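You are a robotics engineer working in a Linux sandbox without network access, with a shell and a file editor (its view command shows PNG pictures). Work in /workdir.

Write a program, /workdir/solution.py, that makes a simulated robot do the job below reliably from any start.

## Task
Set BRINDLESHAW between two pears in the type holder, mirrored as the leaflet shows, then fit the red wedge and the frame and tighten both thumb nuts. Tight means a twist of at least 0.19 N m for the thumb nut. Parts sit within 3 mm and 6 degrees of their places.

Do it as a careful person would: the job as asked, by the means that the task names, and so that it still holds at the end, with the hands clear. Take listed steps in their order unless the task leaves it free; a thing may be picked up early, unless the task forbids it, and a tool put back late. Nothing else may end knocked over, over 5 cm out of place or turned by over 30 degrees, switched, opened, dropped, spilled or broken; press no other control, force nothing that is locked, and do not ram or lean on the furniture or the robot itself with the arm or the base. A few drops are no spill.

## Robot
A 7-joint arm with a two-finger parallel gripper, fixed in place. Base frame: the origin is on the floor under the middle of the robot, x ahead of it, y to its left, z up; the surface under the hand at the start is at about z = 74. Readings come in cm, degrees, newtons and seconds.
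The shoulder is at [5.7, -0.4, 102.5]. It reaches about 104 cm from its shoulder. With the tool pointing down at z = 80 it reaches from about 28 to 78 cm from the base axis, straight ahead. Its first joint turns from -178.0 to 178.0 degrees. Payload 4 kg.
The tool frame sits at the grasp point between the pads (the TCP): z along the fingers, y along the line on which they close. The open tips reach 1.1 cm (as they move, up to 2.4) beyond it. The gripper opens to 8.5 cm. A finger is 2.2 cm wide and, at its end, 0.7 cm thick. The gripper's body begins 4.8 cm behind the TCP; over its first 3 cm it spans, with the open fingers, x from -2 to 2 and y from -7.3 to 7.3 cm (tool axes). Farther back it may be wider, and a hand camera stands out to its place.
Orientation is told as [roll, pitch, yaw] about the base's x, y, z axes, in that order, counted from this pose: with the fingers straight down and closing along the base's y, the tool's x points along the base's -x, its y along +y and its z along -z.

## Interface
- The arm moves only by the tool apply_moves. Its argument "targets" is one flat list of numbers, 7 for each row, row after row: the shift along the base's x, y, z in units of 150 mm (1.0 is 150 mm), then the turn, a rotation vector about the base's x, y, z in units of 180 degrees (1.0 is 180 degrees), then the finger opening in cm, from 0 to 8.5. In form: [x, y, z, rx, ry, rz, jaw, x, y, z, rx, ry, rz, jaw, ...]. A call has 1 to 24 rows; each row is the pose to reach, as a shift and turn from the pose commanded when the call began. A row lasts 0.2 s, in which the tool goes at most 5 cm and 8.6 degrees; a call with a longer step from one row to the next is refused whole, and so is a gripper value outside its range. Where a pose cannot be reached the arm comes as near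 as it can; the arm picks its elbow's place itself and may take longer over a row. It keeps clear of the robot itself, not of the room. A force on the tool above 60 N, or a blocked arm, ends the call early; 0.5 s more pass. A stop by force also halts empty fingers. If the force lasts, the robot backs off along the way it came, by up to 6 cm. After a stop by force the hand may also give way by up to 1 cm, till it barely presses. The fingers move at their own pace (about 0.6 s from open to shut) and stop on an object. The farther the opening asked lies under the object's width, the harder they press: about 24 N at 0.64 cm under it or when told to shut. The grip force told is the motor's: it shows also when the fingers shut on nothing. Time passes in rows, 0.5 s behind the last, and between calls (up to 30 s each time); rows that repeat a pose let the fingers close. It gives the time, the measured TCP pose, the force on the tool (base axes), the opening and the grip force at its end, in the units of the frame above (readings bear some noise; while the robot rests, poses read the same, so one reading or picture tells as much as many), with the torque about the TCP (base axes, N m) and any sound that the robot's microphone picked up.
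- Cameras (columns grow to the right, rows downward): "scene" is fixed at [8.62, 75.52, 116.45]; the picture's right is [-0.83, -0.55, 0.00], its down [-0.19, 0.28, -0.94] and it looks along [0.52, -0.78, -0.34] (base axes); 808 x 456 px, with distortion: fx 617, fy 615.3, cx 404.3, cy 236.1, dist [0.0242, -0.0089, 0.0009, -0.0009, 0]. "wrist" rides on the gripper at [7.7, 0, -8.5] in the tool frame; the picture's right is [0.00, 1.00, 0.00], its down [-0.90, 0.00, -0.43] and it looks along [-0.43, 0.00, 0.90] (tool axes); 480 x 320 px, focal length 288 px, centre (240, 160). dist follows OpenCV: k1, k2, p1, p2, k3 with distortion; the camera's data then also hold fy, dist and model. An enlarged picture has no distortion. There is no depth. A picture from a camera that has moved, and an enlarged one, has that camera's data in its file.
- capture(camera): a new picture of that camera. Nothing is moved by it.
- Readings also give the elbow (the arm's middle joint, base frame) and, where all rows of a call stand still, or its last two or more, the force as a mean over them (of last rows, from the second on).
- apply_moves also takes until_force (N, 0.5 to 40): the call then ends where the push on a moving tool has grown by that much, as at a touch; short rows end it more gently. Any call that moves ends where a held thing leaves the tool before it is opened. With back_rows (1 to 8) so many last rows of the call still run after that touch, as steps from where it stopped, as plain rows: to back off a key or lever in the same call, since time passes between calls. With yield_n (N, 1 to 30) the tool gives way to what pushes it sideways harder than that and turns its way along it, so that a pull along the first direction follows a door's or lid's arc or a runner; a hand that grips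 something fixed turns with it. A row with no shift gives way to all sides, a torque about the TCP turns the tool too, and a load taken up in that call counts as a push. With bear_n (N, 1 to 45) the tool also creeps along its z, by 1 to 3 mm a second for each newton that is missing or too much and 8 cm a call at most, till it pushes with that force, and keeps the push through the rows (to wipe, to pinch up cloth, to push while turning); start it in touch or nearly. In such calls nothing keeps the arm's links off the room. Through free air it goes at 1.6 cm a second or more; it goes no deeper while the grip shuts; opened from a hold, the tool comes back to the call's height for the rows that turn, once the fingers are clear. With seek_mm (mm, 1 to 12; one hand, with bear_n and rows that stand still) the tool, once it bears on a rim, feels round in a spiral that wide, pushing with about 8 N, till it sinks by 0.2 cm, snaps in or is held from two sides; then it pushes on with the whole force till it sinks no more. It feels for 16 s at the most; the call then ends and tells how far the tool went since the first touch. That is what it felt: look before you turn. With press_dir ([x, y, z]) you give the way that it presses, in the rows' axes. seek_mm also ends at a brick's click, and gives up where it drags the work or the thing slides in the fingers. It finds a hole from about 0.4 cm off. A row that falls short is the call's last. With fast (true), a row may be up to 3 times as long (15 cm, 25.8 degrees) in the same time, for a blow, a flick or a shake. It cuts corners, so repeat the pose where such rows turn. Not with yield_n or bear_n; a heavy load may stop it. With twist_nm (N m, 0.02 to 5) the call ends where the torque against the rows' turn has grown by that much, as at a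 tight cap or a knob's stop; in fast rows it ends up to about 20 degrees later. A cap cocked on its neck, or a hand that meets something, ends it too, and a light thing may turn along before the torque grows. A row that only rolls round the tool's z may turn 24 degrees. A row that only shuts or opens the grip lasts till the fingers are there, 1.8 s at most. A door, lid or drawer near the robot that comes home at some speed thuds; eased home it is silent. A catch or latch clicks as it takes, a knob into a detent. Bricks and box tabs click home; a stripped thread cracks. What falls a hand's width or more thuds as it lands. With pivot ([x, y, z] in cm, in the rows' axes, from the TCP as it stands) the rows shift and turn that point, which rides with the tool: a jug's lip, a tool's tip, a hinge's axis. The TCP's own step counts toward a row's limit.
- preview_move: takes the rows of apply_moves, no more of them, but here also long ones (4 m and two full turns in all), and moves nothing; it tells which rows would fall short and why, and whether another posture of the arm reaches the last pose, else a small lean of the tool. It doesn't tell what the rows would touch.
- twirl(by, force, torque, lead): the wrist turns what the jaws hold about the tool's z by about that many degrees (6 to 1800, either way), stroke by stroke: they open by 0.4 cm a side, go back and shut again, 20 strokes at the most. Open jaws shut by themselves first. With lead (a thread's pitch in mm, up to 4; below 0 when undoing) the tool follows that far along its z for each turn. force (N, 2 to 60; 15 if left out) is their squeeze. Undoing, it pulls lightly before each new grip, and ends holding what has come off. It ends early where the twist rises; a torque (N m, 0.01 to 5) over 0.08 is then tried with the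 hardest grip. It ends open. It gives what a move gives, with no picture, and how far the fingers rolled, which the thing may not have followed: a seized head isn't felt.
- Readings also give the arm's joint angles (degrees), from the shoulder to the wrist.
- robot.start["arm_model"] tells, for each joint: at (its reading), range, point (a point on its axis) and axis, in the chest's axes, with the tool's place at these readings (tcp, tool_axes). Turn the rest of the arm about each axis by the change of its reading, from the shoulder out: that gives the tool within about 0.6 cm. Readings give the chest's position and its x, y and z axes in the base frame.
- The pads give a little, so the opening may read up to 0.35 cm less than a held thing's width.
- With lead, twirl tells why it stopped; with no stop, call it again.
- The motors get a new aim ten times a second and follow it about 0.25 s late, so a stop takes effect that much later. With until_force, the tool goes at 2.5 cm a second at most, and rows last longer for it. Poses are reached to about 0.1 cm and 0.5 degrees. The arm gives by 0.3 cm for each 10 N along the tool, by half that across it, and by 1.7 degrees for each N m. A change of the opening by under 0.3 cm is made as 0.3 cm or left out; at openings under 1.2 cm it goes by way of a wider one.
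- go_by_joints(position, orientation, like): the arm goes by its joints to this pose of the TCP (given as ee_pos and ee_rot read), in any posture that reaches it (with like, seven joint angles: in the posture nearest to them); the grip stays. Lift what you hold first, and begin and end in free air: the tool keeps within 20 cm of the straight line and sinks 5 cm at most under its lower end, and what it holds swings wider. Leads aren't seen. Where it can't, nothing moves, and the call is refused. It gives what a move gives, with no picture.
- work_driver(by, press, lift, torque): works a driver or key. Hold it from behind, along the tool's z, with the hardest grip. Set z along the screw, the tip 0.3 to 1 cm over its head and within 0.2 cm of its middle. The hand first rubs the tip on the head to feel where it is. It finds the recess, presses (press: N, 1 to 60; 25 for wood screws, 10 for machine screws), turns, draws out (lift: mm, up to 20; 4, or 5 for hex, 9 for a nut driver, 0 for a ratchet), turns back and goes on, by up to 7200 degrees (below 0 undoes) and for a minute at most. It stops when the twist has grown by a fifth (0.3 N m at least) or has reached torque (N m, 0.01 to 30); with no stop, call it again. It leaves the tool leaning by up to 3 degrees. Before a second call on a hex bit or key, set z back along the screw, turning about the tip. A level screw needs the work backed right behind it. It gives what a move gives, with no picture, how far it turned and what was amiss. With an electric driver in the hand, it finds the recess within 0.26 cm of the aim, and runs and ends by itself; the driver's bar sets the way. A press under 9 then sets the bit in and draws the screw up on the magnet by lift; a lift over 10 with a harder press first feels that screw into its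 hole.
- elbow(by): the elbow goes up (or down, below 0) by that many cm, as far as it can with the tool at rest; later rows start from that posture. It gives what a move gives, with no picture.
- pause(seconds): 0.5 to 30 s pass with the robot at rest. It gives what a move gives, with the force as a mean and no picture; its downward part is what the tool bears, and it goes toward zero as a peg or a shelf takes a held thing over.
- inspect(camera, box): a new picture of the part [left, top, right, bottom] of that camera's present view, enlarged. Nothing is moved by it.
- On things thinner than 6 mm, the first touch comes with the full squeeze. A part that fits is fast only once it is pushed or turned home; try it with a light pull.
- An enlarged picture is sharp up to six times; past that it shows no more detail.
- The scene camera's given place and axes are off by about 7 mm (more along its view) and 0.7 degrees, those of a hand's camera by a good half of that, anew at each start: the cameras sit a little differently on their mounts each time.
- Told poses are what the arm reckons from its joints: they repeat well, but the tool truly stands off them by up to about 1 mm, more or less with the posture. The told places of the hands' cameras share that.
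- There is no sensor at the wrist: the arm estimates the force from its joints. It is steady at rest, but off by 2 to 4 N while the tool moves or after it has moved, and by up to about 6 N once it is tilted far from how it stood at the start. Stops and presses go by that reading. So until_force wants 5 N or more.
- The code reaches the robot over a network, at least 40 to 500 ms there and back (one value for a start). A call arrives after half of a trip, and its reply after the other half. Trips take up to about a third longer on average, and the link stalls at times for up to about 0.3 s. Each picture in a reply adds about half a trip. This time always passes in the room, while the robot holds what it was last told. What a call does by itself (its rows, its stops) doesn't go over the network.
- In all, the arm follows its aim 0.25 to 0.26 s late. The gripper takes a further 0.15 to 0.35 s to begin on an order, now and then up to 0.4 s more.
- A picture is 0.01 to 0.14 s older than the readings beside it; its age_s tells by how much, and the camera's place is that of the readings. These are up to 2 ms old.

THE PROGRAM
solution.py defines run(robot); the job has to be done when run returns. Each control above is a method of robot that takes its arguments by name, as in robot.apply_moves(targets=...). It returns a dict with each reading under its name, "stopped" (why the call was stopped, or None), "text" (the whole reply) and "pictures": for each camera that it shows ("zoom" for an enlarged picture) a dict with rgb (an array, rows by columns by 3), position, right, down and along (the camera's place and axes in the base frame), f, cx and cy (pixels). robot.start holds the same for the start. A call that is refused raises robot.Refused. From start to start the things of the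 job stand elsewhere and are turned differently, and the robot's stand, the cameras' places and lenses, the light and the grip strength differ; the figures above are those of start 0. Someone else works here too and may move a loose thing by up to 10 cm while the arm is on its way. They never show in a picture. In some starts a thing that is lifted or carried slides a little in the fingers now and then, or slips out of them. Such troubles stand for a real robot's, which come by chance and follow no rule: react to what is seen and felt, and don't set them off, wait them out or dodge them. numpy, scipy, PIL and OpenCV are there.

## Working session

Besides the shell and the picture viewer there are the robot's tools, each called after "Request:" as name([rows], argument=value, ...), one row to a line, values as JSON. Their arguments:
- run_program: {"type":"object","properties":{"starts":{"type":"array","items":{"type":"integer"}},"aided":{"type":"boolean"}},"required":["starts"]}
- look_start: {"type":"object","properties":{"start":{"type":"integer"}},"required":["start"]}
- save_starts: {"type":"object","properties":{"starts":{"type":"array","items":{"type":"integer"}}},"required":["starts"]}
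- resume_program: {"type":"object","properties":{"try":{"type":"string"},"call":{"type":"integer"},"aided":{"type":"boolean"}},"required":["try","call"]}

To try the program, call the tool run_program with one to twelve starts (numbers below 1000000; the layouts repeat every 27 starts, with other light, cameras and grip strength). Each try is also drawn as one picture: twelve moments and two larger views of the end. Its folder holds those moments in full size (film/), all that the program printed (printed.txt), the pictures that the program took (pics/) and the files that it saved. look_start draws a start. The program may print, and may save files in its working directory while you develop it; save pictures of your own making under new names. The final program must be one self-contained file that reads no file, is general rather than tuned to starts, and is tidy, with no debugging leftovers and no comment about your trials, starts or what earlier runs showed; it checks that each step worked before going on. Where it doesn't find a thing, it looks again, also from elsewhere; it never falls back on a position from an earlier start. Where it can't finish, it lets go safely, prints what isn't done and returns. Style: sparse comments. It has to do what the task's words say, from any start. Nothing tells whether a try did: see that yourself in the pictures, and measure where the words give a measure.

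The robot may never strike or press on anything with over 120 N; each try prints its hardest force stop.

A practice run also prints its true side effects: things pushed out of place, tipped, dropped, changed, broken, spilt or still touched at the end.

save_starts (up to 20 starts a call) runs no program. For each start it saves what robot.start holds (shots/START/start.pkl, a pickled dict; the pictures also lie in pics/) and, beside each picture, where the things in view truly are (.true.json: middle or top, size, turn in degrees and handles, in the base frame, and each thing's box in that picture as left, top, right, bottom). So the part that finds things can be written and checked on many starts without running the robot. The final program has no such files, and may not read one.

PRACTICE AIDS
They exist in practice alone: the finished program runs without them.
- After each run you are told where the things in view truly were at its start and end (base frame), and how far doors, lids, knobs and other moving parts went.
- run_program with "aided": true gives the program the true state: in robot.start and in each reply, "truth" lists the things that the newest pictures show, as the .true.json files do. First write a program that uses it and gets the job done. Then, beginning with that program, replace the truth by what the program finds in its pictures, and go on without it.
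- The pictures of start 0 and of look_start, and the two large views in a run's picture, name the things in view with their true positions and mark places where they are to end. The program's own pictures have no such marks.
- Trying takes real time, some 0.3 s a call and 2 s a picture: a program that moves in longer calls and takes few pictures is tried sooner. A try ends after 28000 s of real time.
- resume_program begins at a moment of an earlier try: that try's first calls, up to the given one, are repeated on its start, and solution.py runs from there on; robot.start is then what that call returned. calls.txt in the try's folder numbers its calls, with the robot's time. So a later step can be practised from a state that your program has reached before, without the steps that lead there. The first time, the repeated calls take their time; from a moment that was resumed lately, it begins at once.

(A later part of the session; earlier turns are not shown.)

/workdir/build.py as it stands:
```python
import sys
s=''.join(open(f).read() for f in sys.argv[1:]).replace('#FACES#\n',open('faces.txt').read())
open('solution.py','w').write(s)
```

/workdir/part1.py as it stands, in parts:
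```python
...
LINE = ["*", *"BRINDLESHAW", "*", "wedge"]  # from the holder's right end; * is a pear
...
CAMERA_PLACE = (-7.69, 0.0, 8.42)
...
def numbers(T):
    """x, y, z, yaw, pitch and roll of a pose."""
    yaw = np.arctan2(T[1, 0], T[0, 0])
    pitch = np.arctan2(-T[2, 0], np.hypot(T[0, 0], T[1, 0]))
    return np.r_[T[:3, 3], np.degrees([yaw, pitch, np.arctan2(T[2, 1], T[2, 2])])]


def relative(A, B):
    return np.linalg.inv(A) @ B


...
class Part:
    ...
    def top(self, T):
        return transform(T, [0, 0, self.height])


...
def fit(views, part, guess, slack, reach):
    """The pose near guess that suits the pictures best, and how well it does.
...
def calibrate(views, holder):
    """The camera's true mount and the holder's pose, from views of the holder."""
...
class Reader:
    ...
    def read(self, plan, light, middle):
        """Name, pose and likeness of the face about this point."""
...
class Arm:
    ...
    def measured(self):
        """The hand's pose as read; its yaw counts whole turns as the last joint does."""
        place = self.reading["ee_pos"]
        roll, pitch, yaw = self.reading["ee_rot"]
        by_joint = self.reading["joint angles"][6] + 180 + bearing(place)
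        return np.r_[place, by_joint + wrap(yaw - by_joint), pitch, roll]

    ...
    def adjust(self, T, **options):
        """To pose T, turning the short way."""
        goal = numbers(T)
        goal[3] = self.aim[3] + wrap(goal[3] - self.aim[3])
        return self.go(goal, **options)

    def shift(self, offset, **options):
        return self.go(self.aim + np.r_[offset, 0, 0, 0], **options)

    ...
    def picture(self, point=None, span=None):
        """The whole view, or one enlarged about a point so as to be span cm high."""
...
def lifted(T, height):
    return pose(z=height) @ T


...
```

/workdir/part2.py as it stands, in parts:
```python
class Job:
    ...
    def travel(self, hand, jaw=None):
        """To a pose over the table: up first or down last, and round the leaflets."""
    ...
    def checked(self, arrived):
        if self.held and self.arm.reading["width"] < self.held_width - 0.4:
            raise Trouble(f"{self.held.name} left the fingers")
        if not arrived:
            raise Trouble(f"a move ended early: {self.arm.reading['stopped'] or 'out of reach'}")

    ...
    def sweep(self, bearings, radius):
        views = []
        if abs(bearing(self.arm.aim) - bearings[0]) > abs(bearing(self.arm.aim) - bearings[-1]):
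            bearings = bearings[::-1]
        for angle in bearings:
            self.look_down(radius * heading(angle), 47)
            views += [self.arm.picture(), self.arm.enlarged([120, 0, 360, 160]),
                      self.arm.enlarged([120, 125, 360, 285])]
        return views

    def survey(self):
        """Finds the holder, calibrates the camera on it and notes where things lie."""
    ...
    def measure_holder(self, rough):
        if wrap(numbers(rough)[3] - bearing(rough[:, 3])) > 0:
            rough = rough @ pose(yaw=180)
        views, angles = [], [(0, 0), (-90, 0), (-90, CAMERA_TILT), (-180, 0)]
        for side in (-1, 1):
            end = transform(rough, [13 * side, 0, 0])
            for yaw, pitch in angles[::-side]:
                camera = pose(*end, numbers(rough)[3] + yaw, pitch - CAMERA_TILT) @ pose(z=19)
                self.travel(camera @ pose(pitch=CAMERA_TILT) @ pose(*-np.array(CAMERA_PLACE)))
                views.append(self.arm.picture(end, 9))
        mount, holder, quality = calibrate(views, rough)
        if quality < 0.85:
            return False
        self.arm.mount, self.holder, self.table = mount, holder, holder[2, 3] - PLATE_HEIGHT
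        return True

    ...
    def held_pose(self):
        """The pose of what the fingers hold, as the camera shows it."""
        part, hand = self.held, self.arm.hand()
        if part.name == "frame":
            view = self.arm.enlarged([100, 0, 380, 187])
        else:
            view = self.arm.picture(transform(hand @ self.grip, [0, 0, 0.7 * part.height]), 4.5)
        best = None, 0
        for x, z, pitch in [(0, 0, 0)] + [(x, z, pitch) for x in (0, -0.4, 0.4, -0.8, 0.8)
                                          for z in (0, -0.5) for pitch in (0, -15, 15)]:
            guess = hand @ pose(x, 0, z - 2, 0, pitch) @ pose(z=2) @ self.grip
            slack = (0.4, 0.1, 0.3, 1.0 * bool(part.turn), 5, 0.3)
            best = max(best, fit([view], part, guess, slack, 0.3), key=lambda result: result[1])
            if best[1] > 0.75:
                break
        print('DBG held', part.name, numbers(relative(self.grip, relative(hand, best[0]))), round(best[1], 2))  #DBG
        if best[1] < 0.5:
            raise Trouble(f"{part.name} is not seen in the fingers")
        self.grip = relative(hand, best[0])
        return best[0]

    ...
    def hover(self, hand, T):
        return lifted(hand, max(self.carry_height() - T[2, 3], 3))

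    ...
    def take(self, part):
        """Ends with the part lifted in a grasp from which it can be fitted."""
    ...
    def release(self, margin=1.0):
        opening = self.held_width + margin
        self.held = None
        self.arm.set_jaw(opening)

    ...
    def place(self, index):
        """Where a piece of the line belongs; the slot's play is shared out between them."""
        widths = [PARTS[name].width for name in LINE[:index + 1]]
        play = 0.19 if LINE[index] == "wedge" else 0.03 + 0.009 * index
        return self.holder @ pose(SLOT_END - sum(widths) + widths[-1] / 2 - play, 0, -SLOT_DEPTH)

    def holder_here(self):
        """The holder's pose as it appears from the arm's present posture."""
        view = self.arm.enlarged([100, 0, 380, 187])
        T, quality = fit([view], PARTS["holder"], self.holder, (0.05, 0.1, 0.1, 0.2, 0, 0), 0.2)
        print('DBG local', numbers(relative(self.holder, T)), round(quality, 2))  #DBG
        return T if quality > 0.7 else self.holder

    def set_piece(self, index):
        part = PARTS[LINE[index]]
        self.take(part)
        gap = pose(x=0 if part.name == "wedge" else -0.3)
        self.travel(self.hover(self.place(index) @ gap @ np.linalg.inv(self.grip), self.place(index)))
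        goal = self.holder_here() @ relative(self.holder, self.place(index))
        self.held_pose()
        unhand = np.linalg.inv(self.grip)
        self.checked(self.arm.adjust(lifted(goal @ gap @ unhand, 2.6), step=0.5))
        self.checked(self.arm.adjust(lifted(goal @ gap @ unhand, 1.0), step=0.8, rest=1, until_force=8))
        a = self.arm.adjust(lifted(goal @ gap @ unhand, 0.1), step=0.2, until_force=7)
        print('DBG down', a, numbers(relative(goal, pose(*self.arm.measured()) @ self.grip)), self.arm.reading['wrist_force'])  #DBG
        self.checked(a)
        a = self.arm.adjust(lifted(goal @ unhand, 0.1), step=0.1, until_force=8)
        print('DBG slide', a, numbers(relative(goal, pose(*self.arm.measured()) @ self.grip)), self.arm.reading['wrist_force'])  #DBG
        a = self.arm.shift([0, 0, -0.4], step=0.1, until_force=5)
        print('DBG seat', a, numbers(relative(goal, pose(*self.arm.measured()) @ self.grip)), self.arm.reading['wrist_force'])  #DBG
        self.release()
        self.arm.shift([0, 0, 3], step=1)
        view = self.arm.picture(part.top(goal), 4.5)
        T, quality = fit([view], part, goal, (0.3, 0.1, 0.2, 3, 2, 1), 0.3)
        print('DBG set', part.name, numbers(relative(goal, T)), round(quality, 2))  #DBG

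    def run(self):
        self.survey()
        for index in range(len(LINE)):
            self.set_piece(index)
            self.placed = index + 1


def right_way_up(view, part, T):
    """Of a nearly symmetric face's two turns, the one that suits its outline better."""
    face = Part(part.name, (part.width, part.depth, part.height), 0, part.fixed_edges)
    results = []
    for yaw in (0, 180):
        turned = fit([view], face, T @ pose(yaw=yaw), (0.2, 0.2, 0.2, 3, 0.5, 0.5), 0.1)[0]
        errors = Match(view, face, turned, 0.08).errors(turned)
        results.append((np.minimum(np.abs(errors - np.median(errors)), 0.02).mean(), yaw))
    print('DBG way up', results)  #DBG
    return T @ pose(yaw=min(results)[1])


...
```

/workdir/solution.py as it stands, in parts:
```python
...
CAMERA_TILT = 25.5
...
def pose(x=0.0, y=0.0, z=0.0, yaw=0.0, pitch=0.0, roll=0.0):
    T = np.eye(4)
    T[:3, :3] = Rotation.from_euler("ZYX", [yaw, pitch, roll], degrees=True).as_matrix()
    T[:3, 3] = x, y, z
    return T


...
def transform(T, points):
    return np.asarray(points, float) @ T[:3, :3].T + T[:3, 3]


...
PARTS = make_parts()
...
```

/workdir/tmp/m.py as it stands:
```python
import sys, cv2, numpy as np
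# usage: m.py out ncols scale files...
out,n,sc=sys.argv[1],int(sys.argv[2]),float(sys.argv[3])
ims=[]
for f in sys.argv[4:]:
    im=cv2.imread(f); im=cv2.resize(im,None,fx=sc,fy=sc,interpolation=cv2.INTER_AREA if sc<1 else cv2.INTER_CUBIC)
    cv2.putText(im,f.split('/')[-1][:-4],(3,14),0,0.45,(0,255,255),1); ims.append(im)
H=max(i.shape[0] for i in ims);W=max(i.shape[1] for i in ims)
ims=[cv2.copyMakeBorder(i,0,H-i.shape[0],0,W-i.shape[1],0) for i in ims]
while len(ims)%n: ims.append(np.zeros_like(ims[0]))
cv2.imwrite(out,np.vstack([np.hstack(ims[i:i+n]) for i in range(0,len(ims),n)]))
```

Request:
run_program(starts=[0])

```text
start 0: the program crashed; ended at 157 s after 109 calls; force stops 0; side effects: type i is still touched; picture: runs/010_start0/film.png
truly, at the start (base frame, cm): pear ornament middle [52.7, 29.6, 75.6], turned 128.0 degrees; letter b type middle [60.2, 26.8, 75.6], turned 36.0 degrees; letter r type middle [51.1, -34.3, 75.6], turned -104.0 degrees; letter i type middle [47.5, 27.2, 75.6], turned -69.0 degrees; letter n type middle [54.5, -46.6, 75.6], turned 93.0 degrees; letter d type middle [49.9, 22.0, 75.6], turned -68.0 degrees; letter l type middle [50.0, -39.9, 75.6], turned 160.0 degrees; letter e type middle [55.6, -41.0, 75.6], turned -96.0 degrees; letter s type middle [55.1, 24.4, 75.6], turned -56.0 degrees; letter h type middle [55.4, 37.1, 75.6], turned -76.0 degrees; letter a type middle [45.1, 32.3, 75.6], turned -152.0 degrees; letter w type middle [50.3, 34.7, 75.6], turned -78.0 degrees; pear ornament middle [48.9, -45.5, 75.6], turned -97.0 degrees; locking wedge middle [44.4, -38.8, 75.4], turned -12.0 degrees; locking frame middle [66.0, -9.1, 75.7], turned -89.0 degrees; thumb nut middle [75.7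, 3.1, 74.5], turned -82.0 degrees
truly, at the end (base frame, cm): pear ornament middle [56.5, -14.8, 77.2], turned -90.0 degrees; letter b type middle [56.5, -13.3, 77.2], turned -90.0 degrees; letter r type middle [56.5, -11.7, 77.2], turned -90.0 degrees; letter i type middle [56.8, -11.2, 79.9], turned -90.0 degrees; letter n type middle [54.5, -46.6, 75.6], turned 93.0 degrees; letter d type middle [49.9, 22.0, 75.6], turned -68.0 degrees; letter l type middle [50.0, -39.9, 75.6], turned 160.0 degrees; letter e type middle [55.6, -41.0, 75.6], turned -96.0 degrees; letter s type middle [55.1, 24.4, 75.6], turned -56.0 degrees; letter h type middle [55.4, 37.1, 75.6], turned -76.0 degrees; letter a type middle [45.1, 32.3, 75.6], turned -152.0 degrees; letter w type middle [50.3, 34.7, 75.6], turned -78.0 degrees; pear ornament middle [48.9, -45.5, 75.6], turned -97.0 degrees; locking wedge middle [44.4, -38.8, 75.4], turned -12.0 degrees; locking frame middle [66.0, -9.1, 75.7], turned -89.0 degrees; thumb nut middle [75.7, 3.1, 74.5], turned -82.0 degrees

DBG slide True [-0.02 -0.01  0.13  0.06  0.09 -0.02] [-0.3, -0.3, 1.3]
DBG seat False [-0.05  0.01  0.04  0.06  0.09 -0.02] [-0.4, -0.4, 1.9]
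DBG set * [ 0.08  0.02 -0.04 -0.08 -0.05 -0.04] 0.98
DBG examine B [60.15 26.76 74.22 35.92 -0.    0.  ] 0.86
DBG gripped B 2.01 23.9 True [ 59.82  26.52  77.63 215.92   0.     0.  ] [0.1, -0.4, -0.9]
DBG local [-0.04  0.02 -0.03 -0.03 -0.    0.  ] 1.0
DBG held B [-0.05  0.01 -0.06  0.06  0.08  0.  ] 0.95
DBG down True [-0.27 -0.02  0.08 -0.14  0.08  0.  ] [-1.9, -0.2, -0.5]
DBG slide True [-0.    0.03  0.07 -0.14 -0.02  0.  ] [-1.8, -1.1, -0.8]
DBG seat True [-0.01  0.04 -0.15 -0.14 -0.02  0.1 ] [-1.7, -0.4, 2.6]
DBG set B [-0.06  0.05 -0.1   0.06  0.29 -0.08] 0.85
DBG examine R [  51.08  -34.32   74.25 -103.91   -0.      0.  ] 0.97
DBG gripped R 2.01 23.5 True [ 51.17 -33.95  77.65 256.09   0.     0.  ] [1.5, -0.9, 0.6]
DBG local [ 0.    0.02 -0.03 -0.01 -0.    0.  ] 1.0
DBG held R [-0.02  0.05  0.07 -0.07  0.45 -0.06] 0.87
DBG down True [-0.29  0.07  0.05  0.2  -0.05  0.24] [-0.3, -1.5, -0.7]
DBG slide True [ 0.    0.08  0.03  0.2  -0.05  0.14] [-0.6, -0.7, -0.7]
DBG seat False [ 0.    0.1  -0.03  0.2  -0.05  0.24] [-0.6, -0.7, 0.3]
DBG set R [ 0.05  0.03 -0.08  0.35 -0.07 -0.11] 0.99
DBG examine I [ 47.5   27.1   74.23 -69.6   -0.     0.  ] 1.0
DBG gripped I 2.01 23.6 True [ 47.25  27.79  77.64 290.4    0.     0.  ] [1.2, -0.4, -0.1]
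DBG local [-0.    0.03 -0.03  0.03 -0.    0.  ] 1.0
DBG held I [-1.51 -0.09  1.18  0.3  10.54  0.12] 0.76
Traceback (most recent call last):
  File "solution.py", line 975, in run
    Job(robot).run()
    ~~~~~~~~~~~~~~^^
  File "solution.py", line 957, in run
    self.set_piece(index)
    ~~~~~~~~~~~~~~^^^^^^^
  File "solution.py", line 940, in set_piece
    self.checked(self.arm.adjust(lifted(goal @ gap @ unhand, 1.0), step=0.8, rest=1, until_force=8))
    ~~~~~~~~~~~~^^^^^^^^^^^^^^^^^^^^^^^^^^^^^^^^^^^^^^^^^^^^^^^^^^^^^^^^^^^^^^^^^^^^^^^^^^^^^^^^^^^^
  File "solution.py", line 632, in checked
    raise Trouble(f"a move ended early: {self.arm.reading['stopped'] or 'out of reach'}")
<run_path>.Trouble: a move ended early: stopped in row 2: the force on the tool changed by as much as was asked; the commanded pose now lies on the row's line, as far along as the tool got
```

```bash
cd /workdir && cat runs/010_start0/printed.txt | head -40; ls runs/010_start0/pics | tail -22
```

```text
DBG holder [ 56.47  -4.96  76.57 -90.06  -0.     0.  ] [-0.21 -0.08  0.07  0.07  0.48  0.01] horizon [200. 200. 200. 200. 200. 200. 200. 200. 200. 200.  80.  79.  80.  82.  84.  87. 200. 200. 200. 200.]
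DBG seen A(45,32) W(50,35) H(55,37) D(50,22) S(55,25) B(60,27) I(48,27) *(53,30) O(58,32) nut(76,3) frame(66,-9) frame(66,-7) nut(73,-13) R(51,-34) T(46,-33) M(57,-35) wedge(44,-39) L(50,-40) N(54,-47) *(49,-45)
DBG examine * [ 52.61  29.66  74.23 128.    -0.     0.  ] 0.98
DBG gripped * 2.01 18.2 True [ 52.91  29.27  77.63 128.     0.     0.  ] [1.3, -0.3, 1.0]
DBG local [ 0.    0.01 -0.04 -0.03 -0.    0.  ] 1.0
DBG held * [-0.28  0.01  0.12  0.07  1.99 -0.02] 0.88
DBG down True [-0.3  -0.01  0.08  0.06  0.09 -0.02] [0.2, -0.2, 1.8]
DBG slide True [-0.02 -0.01  0.13  0.06  0.09 -0.02] [-0.3, -0.3, 1.3]
DBG seat False [-0.05  0.01  0.04  0.06  0.09 -0.02] [-0.4, -0.4, 1.9]
DBG set * [ 0.08  0.02 -0.04 -0.08 -0.05 -0.04] 0.98
DBG examine B [60.15 26.76 74.22 35.92 -0.    0.  ] 0.86
DBG gripped B 2.01 23.9 True [ 59.82  26.52  77.63 215.92   0.     0.  ] [0.1, -0.4, -0.9]
DBG local [-0.04  0.02 -0.03 -0.03 -0.    0.  ] 1.0
DBG held B [-0.05  0.01 -0.06  0.06  0.08  0.  ] 0.95
DBG down True [-0.27 -0.02  0.08 -0.14  0.08  0.  ] [-1.9, -0.2, -0.5]
DBG slide True [-0.    0.03  0.07 -0.14 -0.02  0.  ] [-1.8, -1.1, -0.8]
DBG seat True [-0.01  0.04 -0.15 -0.14 -0.02  0.1 ] [-1.7, -0.4, 2.6]
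DBG set B [-0.06  0.05 -0.1   0.06  0.29 -0.08] 0.85
DBG examine R [  51.08  -34.32   74.25 -103.91   -0.      0.  ] 0.97
DBG gripped R 2.01 23.5 True [ 51.17 -33.95  77.65 256.09   0.     0.  ] [1.5, -0.9, 0.6]
DBG local [ 0.    0.02 -0.03 -0.01 -0.    0.  ] 1.0
DBG held R [-0.02  0.05  0.07 -0.07  0.45 -0.06] 0.87
DBG down True [-0.29  0.07  0.05  0.2  -0.05  0.24] [-0.3, -1.5, -0.7]
DBG slide True [ 0.    0.08  0.03  0.2  -0.05  0.14] [-0.6, -0.7, -0.7]
DBG seat False [ 0.    0.1  -0.03  0.2  -0.05  0.24] [-0.6, -0.7, 0.3]
DBG set R [ 0.05  0.03 -0.08  0.35 -0.07 -0.11] 0.99
DBG examine I [ 47.5   27.1   74.23 -69.6   -0.     0.  ] 1.0
DBG gripped I 2.01 23.6 True [ 47.25  27.79  77.64 290.4    0.     0.  ] [1.2, -0.4, -0.1]
DBG local [-0.    0.03 -0.03  0.03 -0.    0.  ] 1.0
DBG held I [-1.51 -0.09  1.18  0.3  10.54  0.12] 0.76
Traceback (most recent call last):
  File "solution.py", line 975, in run
    Job(robot).run()
    ~~~~~~~~~~~~~~^^
  File "solution.py", line 957, in run
    self.set_piece(index)
079_zoom.json
079_zoom.png
087_zoom.json
087_zoom.png
088_zoom.json
088_zoom.png
098_zoom.json
098_zoom.png
102_zoom.json
102_zoom.png
109_zoom.json
109_zoom.png
110_zoom.json
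110_zoom.png
120_zoom.json
120_zoom.png
122_zoom.json
122_zoom.png
129_zoom.json
129_zoom.png
130_zoom.json
130_zoom.png
```

View /workdir/runs/010_start0/film.png

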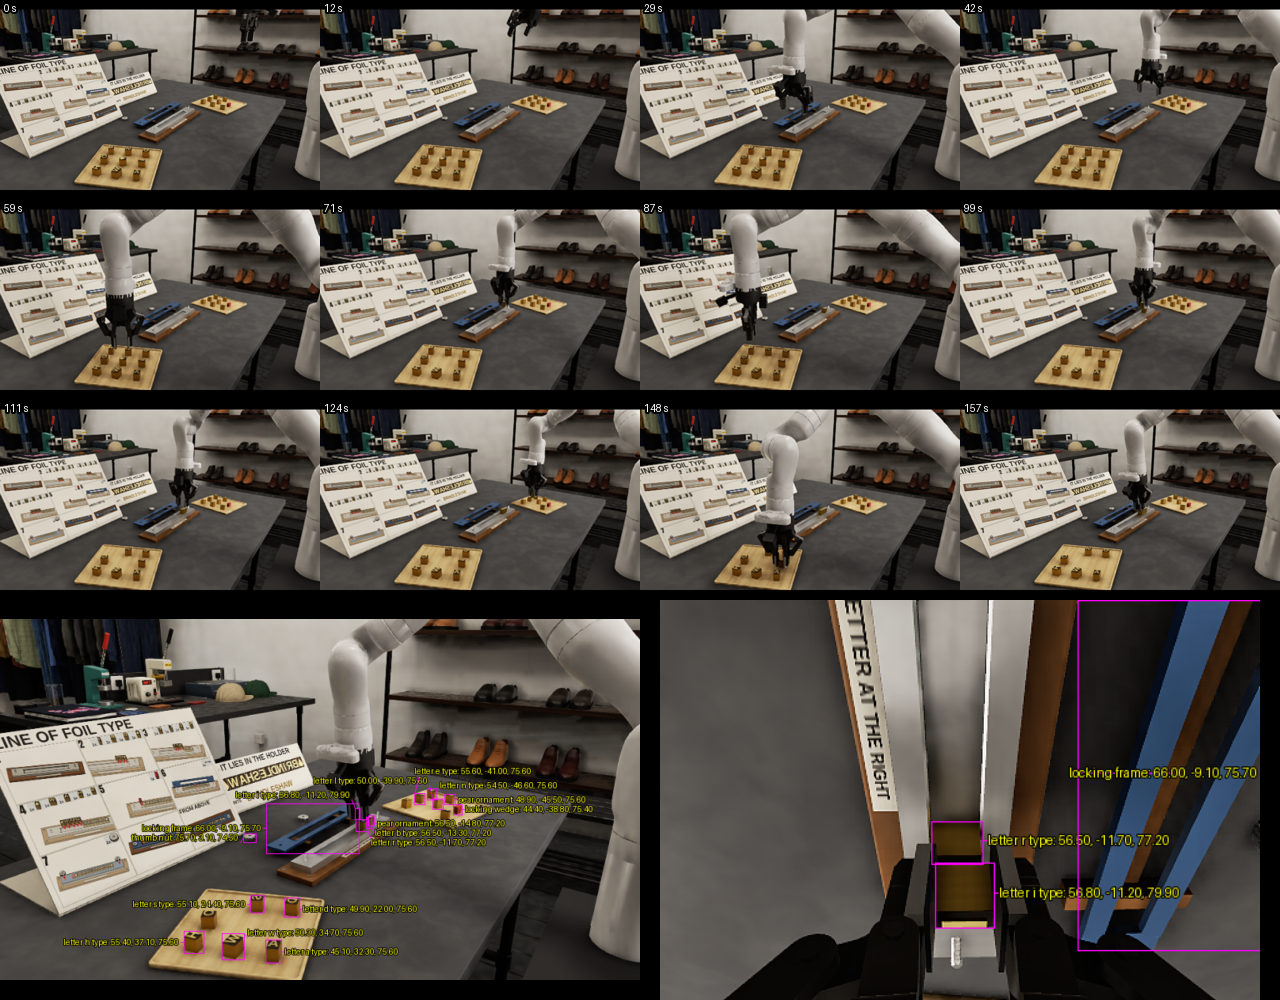

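```bash
cd /workdir && ls runs/010_start0/pics/*.png | tail -17 | xargs python3 tmp/m.py tmp/a.png 4 0.8
```

```text
(no output)
```

View /workdir/tmp/a.png

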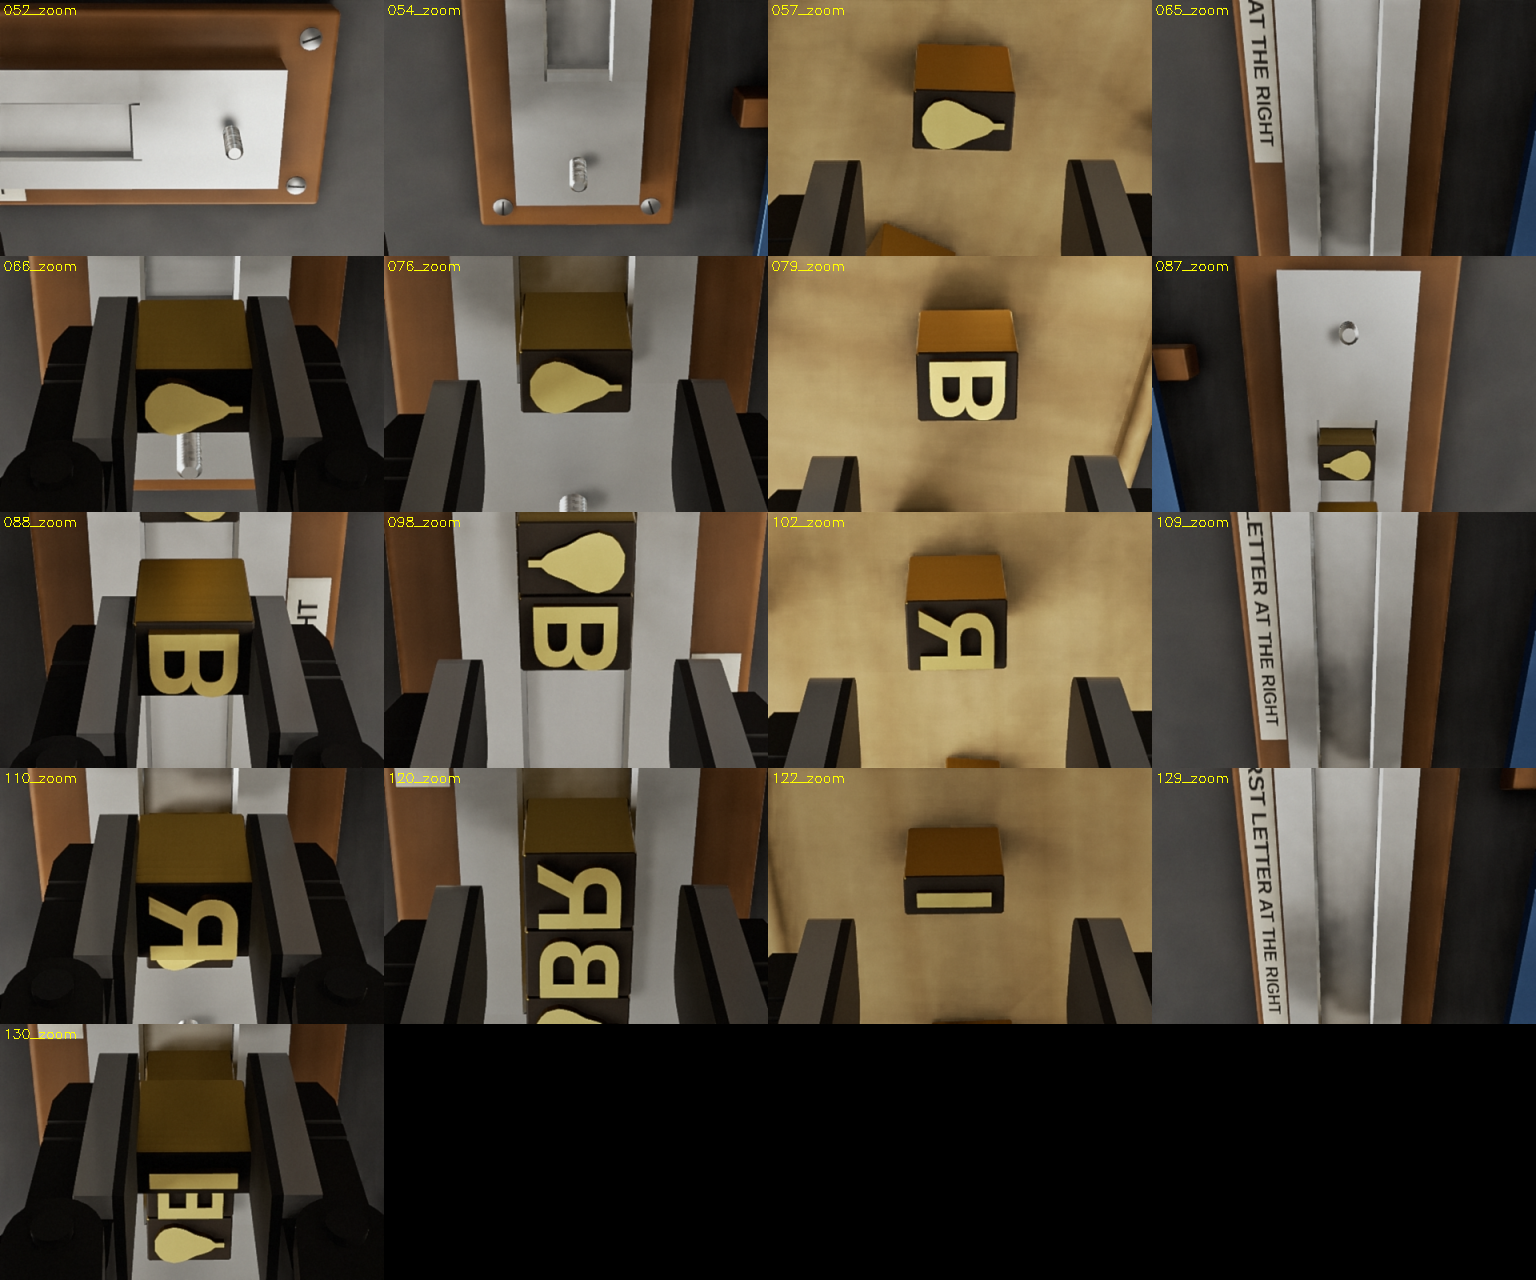

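```bash
cd /workdir && cat > tmp/cal_mc.py <<'E'
import sys; sys.path.insert(0,'.')
from solution import *
np.set_printoptions(precision=3,suppress=True,linewidth=170)
rng=np.random.default_rng(0)
axes = np.array([[0, 1, 0, 0], [1, 0, 0, 0], [0, 0, -1, 0], [0, 0, 0, 1]])
H=pose(56,-10,76.6,-90)
E=PARTS['holder'].fixed_edges
def cams(spec):
    out=[]
    for side in (-1,1):
        end=transform(H,[13*side,0,0])
        for yaw,pitch,up,aside,d in spec:
            c=pose(*end,-90+yaw,pitch-CAMERA_TILT)@pose(up,aside*side,d)
            out.append((c@axes,end))
    return out
def res(C,end,x,n):
    mount=pose(*x[:6]); T=H@pose(*x[6:10])
    P0=transform(H,E[:,:3]); sel=np.linalg.norm(P0-end,axis=1)<6
    def pr(C,P):
        l=transform(np.linalg.inv(C),P); return l[:,:2]/l[:,2:]*288
    p0=pr(C,P0[sel]); al=pr(C,P0[sel]+0.01*E[sel,3:6]@H[:3,:3].T)-p0
    nn=np.c_[-al[:,1],al[:,0]]; nn/=np.linalg.norm(nn,axis=1,keepdims=True)
    p=pr(C@pose(*n)@mount,transform(T,E[sel,:3]))
    return ((p-p0)*nn).sum(1)/15+x[10]
def test(spec):
    cs=cams(spec); z=np.zeros(11); n0=np.zeros(6)
    J=np.vstack([np.stack([(res(C,e,z+1e-4*k,n0)-res(C,e,z,n0))/1e-4 for k in np.eye(11)],1) for C,e in cs])
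    errs=[]
    for i in range(200):
        r=np.concatenate([res(C,e,z,rng.normal(size=6)*[.025,.025,.025,.06,.06,.06]) for C,e in cs])
        x=-np.linalg.lstsq(J,r,rcond=None)[0]
        p=np.array([0,3,13.]); 
        errs.append(np.r_[x,transform(pose(*x[:6]),p)-p])
    print(np.std(errs,0))
T=CAMERA_TILT
test([(0,0,0,0,19),(-90,0,0,0,19),(-90,T,0,0,19),(-180,0,0,0,19)])
test([(0,0,0,6,19),(-90,0,0,-7,19),(-90,T,0,7,19),(-180,0,0,-6,19)])
test([(0,0,0,6,17),(-90,0,0,-7,17),(-90,T,0,10,26),(-180,0,0,-6,17)])
test([(0,0,0,6,17),(0,0,0,-6,17),(-90,0,0,-7,17),(-90,0,0,7,17),(-90,T,0,0,28),(-180,0,0,-6,17),(-180,0,0,6,17)])
test([(0,0,0,7,17),(0,0,0,-7,17),(-90,0,0,0,17),(-90,T,0,0,28),(-180,0,0,-7,17),(-180,0,0,7,17)])
test([(0,0,0,7,17),(0,0,0,-7,17),(-90,0,0,0,17),(-180,0,0,-7,17),(-180,0,0,7,17)])
test([(0,0,0,7,17),(0,0,0,-7,17),(-90,T,0,0,30),(-180,0,0,-7,17),(-180,0,0,7,17)])
E
python3 tmp/cal_mc.py
```

```text
[0.127 0.178 0.381 0.096 0.376 0.518 0.013 0.013 0.061 0.051 0.047 0.047 0.064 0.391]
[0.076 0.105 0.078 0.091 0.203 0.291 0.014 0.015 0.074 0.065 0.006 0.033 0.045 0.079]
[0.06  0.113 0.108 0.087 0.163 0.234 0.015 0.015 0.109 0.063 0.006 0.027 0.063 0.099]
[0.04  0.107 0.107 0.072 0.112 0.208 0.01  0.011 0.116 0.041 0.005 0.018 0.062 0.098]
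[0.04  0.1   0.101 0.081 0.115 0.193 0.012 0.01  0.107 0.048 0.005 0.018 0.059 0.094]
[    0.043 33934.382 71144.358     0.077     0.127     0.296     0.011     0.012 78822.913     0.053     0.005     0.018 33934.335 71144.347]
[0.038 0.123 0.131 0.076 0.096 0.219 0.012 0.012 0.144 0.052 0.005 0.019 0.076 0.122]
```

```bash
cd /workdir && python3 - <<'E'
s=open('tmp/cal_mc.py').read()
s=s[:s.index("T=CAMERA_TILT\n")]
s=s.replace("errs.append(np.r_[x,transform(pose(*x[:6]),p)-p])","e=(pose(pitch=-CAMERA_TILT)@axes)[:3,:3]@(transform(pose(*x[:6]),p)-p); errs.append(np.r_[x[3:10],e,e[2]-x[8]])")
s+='''
T=CAMERA_TILT
test([(0,0,0,0,19),(-90,0,0,0,19),(-90,T,0,0,19),(-180,0,0,0,19)])
test([(0,0,0,6,19),(-90,0,0,-7,19),(-90,T,0,7,19),(-180,0,0,-6,19)])
test([(0,0,0,7,18),(0,30,0,-7,18),(-90,0,0,-7,18),(-90,30,0,7,18),(-180,30,0,-7,18),(-180,0,0,7,18)])
test([(0,0,0,7,18),(0,0,0,-7,18),(-90,35,0,-7,18),(-90,35,0,7,18),(-180,0,0,-7,18),(-180,0,0,7,18)])
test([(0,0,0,7,18),(0,0,0,-7,18),(-90,35,0,0,18),(-180,0,0,-7,18),(-180,0,0,7,18)])
test([(0,0,0,7,18),(0,0,0,-7,18),(-90,35,0,0,18),(-90,0,0,0,26),(-180,0,0,-7,18),(-180,0,0,7,18)])
'''
open('tmp/cal_mc.py','w').write(s)
E
python3 tmp/cal_mc.py
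```

```text
[0.096 0.376 0.518 0.013 0.013 0.061 0.051 0.193 0.047 0.346 0.353]
[0.091 0.203 0.291 0.014 0.015 0.074 0.065 0.043 0.033 0.08  0.037]
[0.067 0.147 0.235 0.011 0.01  0.035 0.05  0.029 0.021 0.039 0.024]
[0.063 0.131 0.222 0.011 0.012 0.042 0.047 0.03  0.021 0.05  0.023]
[0.07  0.122 0.231 0.012 0.012 0.048 0.051 0.032 0.019 0.055 0.028]
[0.084 0.115 0.165 0.011 0.013 0.04  0.049 0.026 0.019 0.045 0.03 ]
```

```bash
cd /workdir && python3 - <<'E'
s=open('part2.py').read()
a=s.index("        views, angles = [], [(0, 0)")
b=s.index("        mount, holder, quality = calibrate(views, rough)")
s=s[:a]+'''        views = []
        stances = [(0, 0, 7), (0, 30, -7), (-90, 30, -7), (-90, 0, 7), (-180, 0, 7), (-180, 30, -7)]
        for side in (-1, 1):
            end = transform(rough, [13 * side, 0, 0])
            for yaw, pitch, aside in stances[::-side]:
                camera = pose(*end, numbers(rough)[3] + yaw, pitch - CAMERA_TILT) @ pose(0, aside * side, 18)
                self.travel(camera @ pose(pitch=CAMERA_TILT) @ pose(*-np.array(CAMERA_PLACE)))
                views.append(self.arm.picture(end, 8))
'''+s[b:]
a=s.index("        best = None, 0\n        for x, z, pitch")
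b=s.index("        print('DBG held'")
s=s[:a]+'''        turn = bool(part.turn)
        T, quality = fit([view], part, hand @ self.grip, (0.05, 0.05, 0.05, 0.5 * turn, 0.3, 0.2), 0.2)
        print('DBG tight', part.name, numbers(relative(self.grip, relative(hand, T))), round(quality, 2))  #DBG
        best = T, quality + 0.05
        for x, z, pitch in [(0, 0, 0)] + [(x, z, pitch) for x in (0, -0.4, 0.4, -0.8, 0.8)
                                          for z in (0, -0.5) for pitch in (0, -15, 15)]:
            guess = hand @ pose(x, 0, z - 2, 0, pitch) @ pose(z=2) @ self.grip
            slack = (0.4, 0.1, 0.3, 1.0 * turn, 5, 0.3)
            best = max(best, fit([view], part, guess, slack, 0.3), key=lambda result: result[1])
            if best[1] > 0.8:
                break
'''+s[b:]
a=s.index("    def set_piece(self, index):")
b=s.index("def right_way_up")
s=s[:a]+'''    def set_piece(self, index):
        part = PARTS[LINE[index]]
        self.take(part)
        gap = pose(x=0 if part.name == "wedge" else -0.3)
        self.travel(self.hover(self.place(index) @ pose(x=-4) @ np.linalg.inv(self.grip), self.place(index)))
        goal = self.holder_here() @ relative(self.holder, self.place(index))
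        self.held_pose()
        unhand = np.linalg.inv(self.grip)
        self.checked(self.arm.adjust(lifted(goal @ gap @ unhand, 2.8), step=1.5))
        self.checked(self.arm.adjust(lifted(goal @ gap @ unhand, 1.0), step=0.8, rest=1, until_force=8))
        a = self.arm.adjust(lifted(goal @ gap @ unhand, 0.15), step=0.2, until_force=7)
        print('DBG down', a, numbers(relative(goal, pose(*self.arm.measured()) @ self.grip)), self.arm.reading['wrist_force'])  #DBG
        self.checked(a)
        a = self.arm.adjust(lifted(goal @ unhand, 0.15), step=0.1, until_force=8)
        print('DBG slide', a, numbers(relative(goal, pose(*self.arm.measured()) @ self.grip)), self.arm.reading['wrist_force'])  #DBG
        a = self.arm.shift([0, 0, -0.5], step=0.1, until_force=5)
        print('DBG seat', a, numbers(relative(goal, pose(*self.arm.measured()) @ self.grip)), self.arm.reading['wrist_force'])  #DBG
        self.release()
        self.arm.shift([0, 0, 3], step=1)
        view = self.arm.picture(part.top(goal), 4.5)
        T, quality = fit([view], part, goal, (0.3, 0.1, 0.2, 3, 2, 1), 0.3)
        print('DBG set', part.name, numbers(relative(goal, T)), round(quality, 2))  #DBG

    def run(self):
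        self.survey()
        for index in range(len(LINE)):
            self.set_piece(index)
            self.placed = index + 1
        import pickle; pickle.dump(dict(holder=self.holder, mount=self.arm.mount, horizon=self.horizon, sightings=self.sightings, start={k: v for k, v in self.robot.start.items() if k != 'pictures'}), open('state.pkl', 'wb'))  #DBG


'''+s[b:]
open('part2.py','w').write(s)
E
python3 build.py part1.py part2.py
```

```text
(no output)
```

Request:
run_program(starts=[0])

```text
start 0: the program crashed; ended at 410 s after 282 calls; force stops 0; side effects: none; picture: runs/011_start0/film.png
truly, at the start (base frame, cm): pear ornament middle [52.7, 29.6, 75.6], turned 128.0 degrees; letter b type middle [60.2, 26.8, 75.6], turned 36.0 degrees; letter r type middle [51.1, -34.3, 75.6], turned -104.0 degrees; letter i type middle [47.5, 27.2, 75.6], turned -69.0 degrees; letter n type middle [54.5, -46.6, 75.6], turned 93.0 degrees; letter d type middle [49.9, 22.0, 75.6], turned -68.0 degrees; letter l type middle [50.0, -39.9, 75.6], turned 160.0 degrees; letter e type middle [55.6, -41.0, 75.6], turned -96.0 degrees; letter s type middle [55.1, 24.4, 75.6], turned -56.0 degrees; letter h type middle [55.4, 37.1, 75.6], turned -76.0 degrees; letter a type middle [45.1, 32.3, 75.6], turned -152.0 degrees; letter w type middle [50.3, 34.7, 75.6], turned -78.0 degrees; pear ornament middle [48.9, -45.5, 75.6], turned -97.0 degrees; locking wedge middle [44.4, -38.8, 75.4], turned -12.0 degrees; locking frame middle [66.0, -9.1, 75.7], turned -89.0 degrees; thumb nut middle [75.7, 3.1, 74.5], turned -82.0 degrees
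truly, at the end (base frame, cm): pear ornament middle [56.5, -14.8, 77.2], turned -90.0 degrees; letter b type middle [56.5, -13.2, 77.2], turned -90.0 degrees; letter r type middle [56.5, -11.7, 77.2], turned -90.0 degrees; letter i type middle [56.5, -10.4, 77.2], turned -90.0 degrees; letter n type middle [56.5, -9.2, 77.2], turned -90.0 degrees; letter d type middle [56.5, -7.7, 77.2], turned -90.0 degrees; letter l type middle [56.5, -6.2, 77.2], turned -90.0 degrees; letter e type middle [56.5, -4.8, 77.2], turned -90.0 degrees; letter s type middle [56.5, -3.3, 77.2], turned -90.0 degrees; letter h type middle [56.5, -1.7, 77.2], turned -90.0 degrees; letter a type middle [56.5, -0.1, 77.2], turned -90.0 degrees; letter w type middle [49.9, 36.4, 75.6], turned -133.0 degrees; pear ornament middle [48.9, -45.5, 75.6], turned -97.0 degrees; locking wedge middle [44.4, -38.8, 75.4], turned -12.0 degrees; locking frame middle [66.0, -9.1, 75.7], turned -89.0 degrees; thumb nut middle [73.2, -13.2, 74.5], turned -58.0 degrees
ght S [-0.02 -0.    0.02  0.18 -0.16 -0.02] 1.0
DBG held S [-0.02 -0.    0.02  0.18 -0.16 -0.02] 1.05
DBG down True [-0.32  0.04  0.17 -0.04 -0.16 -0.02] [0.7, 0.6, -2.1]
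DBG slide True [-0.01 -0.01  0.13 -0.04 -0.16 -0.02] [1.5, 0.0, -2.5]
DBG seat False [ 0.   -0.   -0.1  -0.04 -0.16 -0.02] [0.9, -0.1, -1.4]
DBG set S [-0.04  0.01 -0.08 -0.17 -0.17 -0.12] 0.98
DBG examine H [ 55.45  37.13  74.31 104.03  -0.     0.  ] 0.86
DBG gripped H 2.01 23.8 True [ 55.34  37.55  77.71 284.03   0.     0.  ] [0.8, -1.5, -0.4]
DBG local [ 0.01  0.    0.06  0.01 -0.    0.  ] 1.0
DBG tight H [ 0.03 -0.02  0.01  0.17 -0.31 -0.06] 1.0
DBG held H [ 0.03 -0.02  0.01  0.17 -0.31 -0.06] 1.05
DBG down True [-0.3   0.01  0.14 -0.16  0.19 -0.15] [-1.4, -1.0, 0.0]
DBG slide True [-0.05 -0.01  0.12 -0.16  0.19 -0.15] [-1.9, -1.0, 0.0]
DBG seat False [-0.06  0.01 -0.08 -0.16  0.19 -0.15] [-1.2, -0.9, 0.9]
DBG set H [-0.11  0.04 -0.04 -0.31 -0.21 -0.02] 0.93
DBG examine A [  45.06   32.34   74.32 -151.53   -0.      0.  ] 1.0
DBG gripped A 2.01 23.8 True [ 45.36  32.5   77.72 208.47   0.     0.  ] [1.2, 1.2, -0.5]
DBG local [-0.01  0.01  0.05 -0.01 -0.    0.  ] 1.0
DBG tight A [ 0.01  0.05 -0.   -0.07 -0.12 -0.04] 0.99
DBG held A [ 0.01  0.05 -0.   -0.07 -0.12 -0.04] 1.04
DBG down True [-0.23  0.01  0.16 -0.08 -0.22  0.16] [-0.6, -0.3, -2.5]
DBG slide True [ 0.01  0.04  0.15 -0.08 -0.22  0.16] [-0.4, -0.4, -2.3]
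DBG seat False [-0.    0.07 -0.07 -0.08 -0.22  0.16] [-0.1, -0.7, -1.2]
DBG set A [-0.08 -0.01 -0.03 -0.04 -0.15 -0.2 ] 0.91
DBG examine W [ 50.26  34.74  74.34 -78.13  -0.     0.  ] 1.0
DBG gripped W 2.01 23.5 True [ 50.24  34.79  77.74 281.87   0.     0.  ] [0.1, 0.9, -1.1]
Traceback (most recent call last):
  File "solution.py", line 980, in run
    Job(robot).run()
    ~~~~~~~~~~~~~~^^
  File "solution.py", line 961, in run
    self.set_piece(index)
    ~~~~~~~~~~~~~~^^^^^^^
  File "solution.py", line 937, in set_piece
    self.take(part)
    ~~~~~~~~~^^^^^^
  File "solution.py", line 894, in take
    self.checked(self.arm.adjust(self.hover(hand, T), step=1.5))
    ~~~~~~~~~~~~^^^^^^^^^^^^^^^^^^^^^^^^^^^^^^^^^^^^^^^^^^^^^^^^
  File "solution.py", line 630, in checked
    raise Trouble(f"{self.held.name} left the fingers")
<run_path>.Trouble: W left the fingers
```

```bash
cd /workdir && grep -v -E "down|slide|gripped" runs/011_start0/printed.txt | head -75; tail -8 runs/011_start0/calls.txt | cut -c1-400
```

```text
DBG holder [ 56.47  -4.96  76.54 -89.98  -0.     0.  ] [-0.2  -0.15 -0.05  0.    0.41 -0.18] horizon [200. 200. 200. 200. 200. 200. 200. 200. 200. 200.  79.  79.  80.  82.  84.  87. 200. 200. 200. 200.]
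DBG seen A(45,32) W(50,35) H(55,37) D(50,22) S(55,24) B(60,27) I(47,27) *(53,30) O(58,32) nut(76,3) frame(66,-9) nut(73,-13) R(51,-34) T(45,-33) M(57,-35) wedge(44,-39) L(50,-40) N(54,-46) *(49,-45)
DBG examine * [ 52.66  29.59  74.36 127.94  -0.     0.  ] 0.91
DBG local [-0.   -0.    0.06 -0.03 -0.    0.  ] 1.0
DBG tight * [-0.06 -0.02 -0.11 -0.17 -0.37  0.02] 1.0
DBG held * [-0.06 -0.02 -0.11 -0.17 -0.37  0.02] 1.05
DBG seat False [ 0.01 -0.01 -0.08 -0.25 -0.37  0.02] [1.9, 0.8, 0.6]
DBG set * [ 0.02  0.01 -0.01 -0.14 -0.27 -0.04] 0.94
DBG examine B [60.21 26.78 74.32 35.84 -0.    0.  ] 0.86
DBG local [ 0.    0.02  0.08 -0.15 -0.    0.  ] 1.0
DBG tight B [-0.07 -0.01 -0.01  0.18  0.19  0.03] 0.95
DBG held B [-0.07 -0.01 -0.01  0.18  0.19  0.03] 1.0
DBG seat False [-0.02  0.02 -0.13  0.11  0.09 -0.17] [1.3, 0.4, 0.6]
DBG set B [-0.03  0.03 -0.08 -0.09 -0.1   0.17] 0.85
DBG examine R [  51.09  -34.25   74.36 -103.87   -0.      0.  ] 0.93
DBG local [ 0.    0.    0.06 -0.   -0.    0.  ] 1.0
DBG tight R [ 0.01  0.03 -0.04 -0.04 -0.23 -0.04] 1.0
DBG held R [ 0.01  0.03 -0.04 -0.04 -0.23 -0.04] 1.05
DBG seat False [ 0.01  0.05 -0.07  0.15 -0.23 -0.14] [0.6, -1.6, -0.6]
DBG set R [-0.02  0.02 -0.03  0.23 -0.18 -0.01] 0.92
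DBG examine I [ 47.49  27.13  74.27 110.61  -0.     0.  ] 1.0
DBG local [-0.    0.    0.06  0.01 -0.    0.  ] 1.0
DBG tight I [ 0.05  0.    0.06  0.14 -0.15 -0.03] 1.0
DBG held I [ 0.05  0.    0.06  0.14 -0.15 -0.03] 1.05
DBG seat False [ 0.    0.05 -0.1   0.11 -0.25 -0.03] [-0.4, -1.6, 0.2]
DBG set I [-0.12  0.03 -0.05  0.17 -0.29 -0.06] 0.99
DBG way up [(np.float64(0.0017419126196628544), 0), (np.float64(0.003627080133281691), 180)]
DBG examine N [ 54.44 -46.53  74.31  92.58  -0.     0.  ] 0.99
DBG local [ 0.    0.01  0.07  0.   -0.    0.  ] 1.0
DBG tight N [-0.11  0.03  0.01 -0.3  -0.24  0.02] 1.0
DBG held N [-0.11  0.03  0.01 -0.3  -0.24  0.02] 1.05
DBG seat False [-0.01 -0.04 -0.11  0.08 -0.04 -0.18] [0.8, -2.2, 2.5]
DBG set N [-0.05 -0.03 -0.05  0.38 -0.19  0.03] 0.97
DBG examine D [ 49.86  21.97  74.32 -67.66  -0.     0.  ] 0.97
DBG local [-0.   -0.01  0.06  0.02 -0.    0.  ] 1.0
DBG tight D [ 0.01  0.03  0.02  0.12 -0.28 -0.06] 1.0
DBG held D [ 0.01  0.03  0.02  0.12 -0.28 -0.06] 1.05
DBG seat False [-0.04  0.04 -0.08 -0.22 -0.18 -0.16] [1.1, 0.0, -0.7]
DBG set D [-0.08  0.03 -0.06 -0.25 -0.2  -0.22] 0.99
DBG examine L [ 49.94 -39.83  74.32 159.98  -0.     0.  ] 0.89
DBG local [-0.   -0.02  0.06  0.   -0.    0.  ] 1.0
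DBG tight L [-0.03  0.01 -0.02 -0.04 -0.21 -0.03] 1.0
DBG held L [-0.03  0.01 -0.02 -0.04 -0.21 -0.03] 1.05
DBG seat False [ 0.05  0.   -0.12  0.14 -0.21  0.07] [0.4, -1.5, -2.0]
DBG set L [ 0.04  0.01 -0.06  0.08 -0.26  0.05] 0.94
DBG examine E [ 55.58 -40.96  74.36 -95.4   -0.     0.  ] 0.86
DBG local [ 0.   -0.02  0.08  0.01 -0.    0.  ] 1.0
DBG tight E [ 0.04  0.04 -0.03 -0.39 -0.22 -0.01] 1.0
DBG held E [ 0.04  0.04 -0.03 -0.39 -0.22 -0.01] 1.05
DBG seat False [ 0.03  0.03 -0.11 -0.02 -0.12 -0.01] [-1.5, -2.2, -0.9]
DBG set E [ 0.02 -0.01 -0.06  0.17 -0.21  0.23] 0.93
DBG way up [(np.float64(0.0012400022699712169), 0), (np.float64(0.01284817789607663), 180)]
DBG examine S [ 55.06  24.39  74.29 -55.68  -0.     0.  ] 1.0
DBG local [-0.    0.    0.08 -0.   -0.    0.  ] 1.0
DBG tight S [-0.02 -0.    0.02  0.18 -0.16 -0.02] 1.0
DBG held S [-0.02 -0.    0.02  0.18 -0.16 -0.02] 1.05
DBG seat False [ 0.   -0.   -0.1  -0.04 -0.16 -0.02] [0.9, -0.1, -1.4]
DBG set S [-0.04  0.01 -0.08 -0.17 -0.17 -0.12] 0.98
DBG examine H [ 55.45  37.13  74.31 104.03  -0.     0.  ] 0.86
DBG local [ 0.01  0.    0.06  0.01 -0.    0.  ] 1.0
DBG tight H [ 0.03 -0.02  0.01  0.17 -0.31 -0.06] 1.0
DBG held H [ 0.03 -0.02  0.01  0.17 -0.31 -0.06] 1.05
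DBG seat False [-0.06  0.01 -0.08 -0.16  0.19 -0.15] [-1.2, -0.9, 0.9]
DBG set H [-0.11  0.04 -0.04 -0.31 -0.21 -0.02] 0.93
DBG examine A [  45.06   32.34   74.32 -151.53   -0.      0.  ] 1.0
DBG local [-0.01  0.01  0.05 -0.01 -0.    0.  ] 1.0
DBG tight A [ 0.01  0.05 -0.   -0.07 -0.12 -0.04] 0.99
DBG held A [ 0.01  0.05 -0.   -0.07 -0.12 -0.04] 1.04
DBG seat False [-0.    0.07 -0.07 -0.08 -0.22  0.16] [-0.1, -0.7, -1.2]
DBG set A [-0.08 -0.01 -0.03 -0.04 -0.15 -0.2 ] 0.91
DBG examine W [ 50.26  34.74  74.34 -78.13  -0.     0.  ] 1.0
Traceback (most recent call last):
275 399.2 s apply_moves
276 399.4 s inspect
277 402.4 s apply_moves
278 402.5 s inspect
279 404.3 s apply_moves
280 406.2 s apply_moves
281 408.1 s apply_moves
282 409.6 s apply_moves
```

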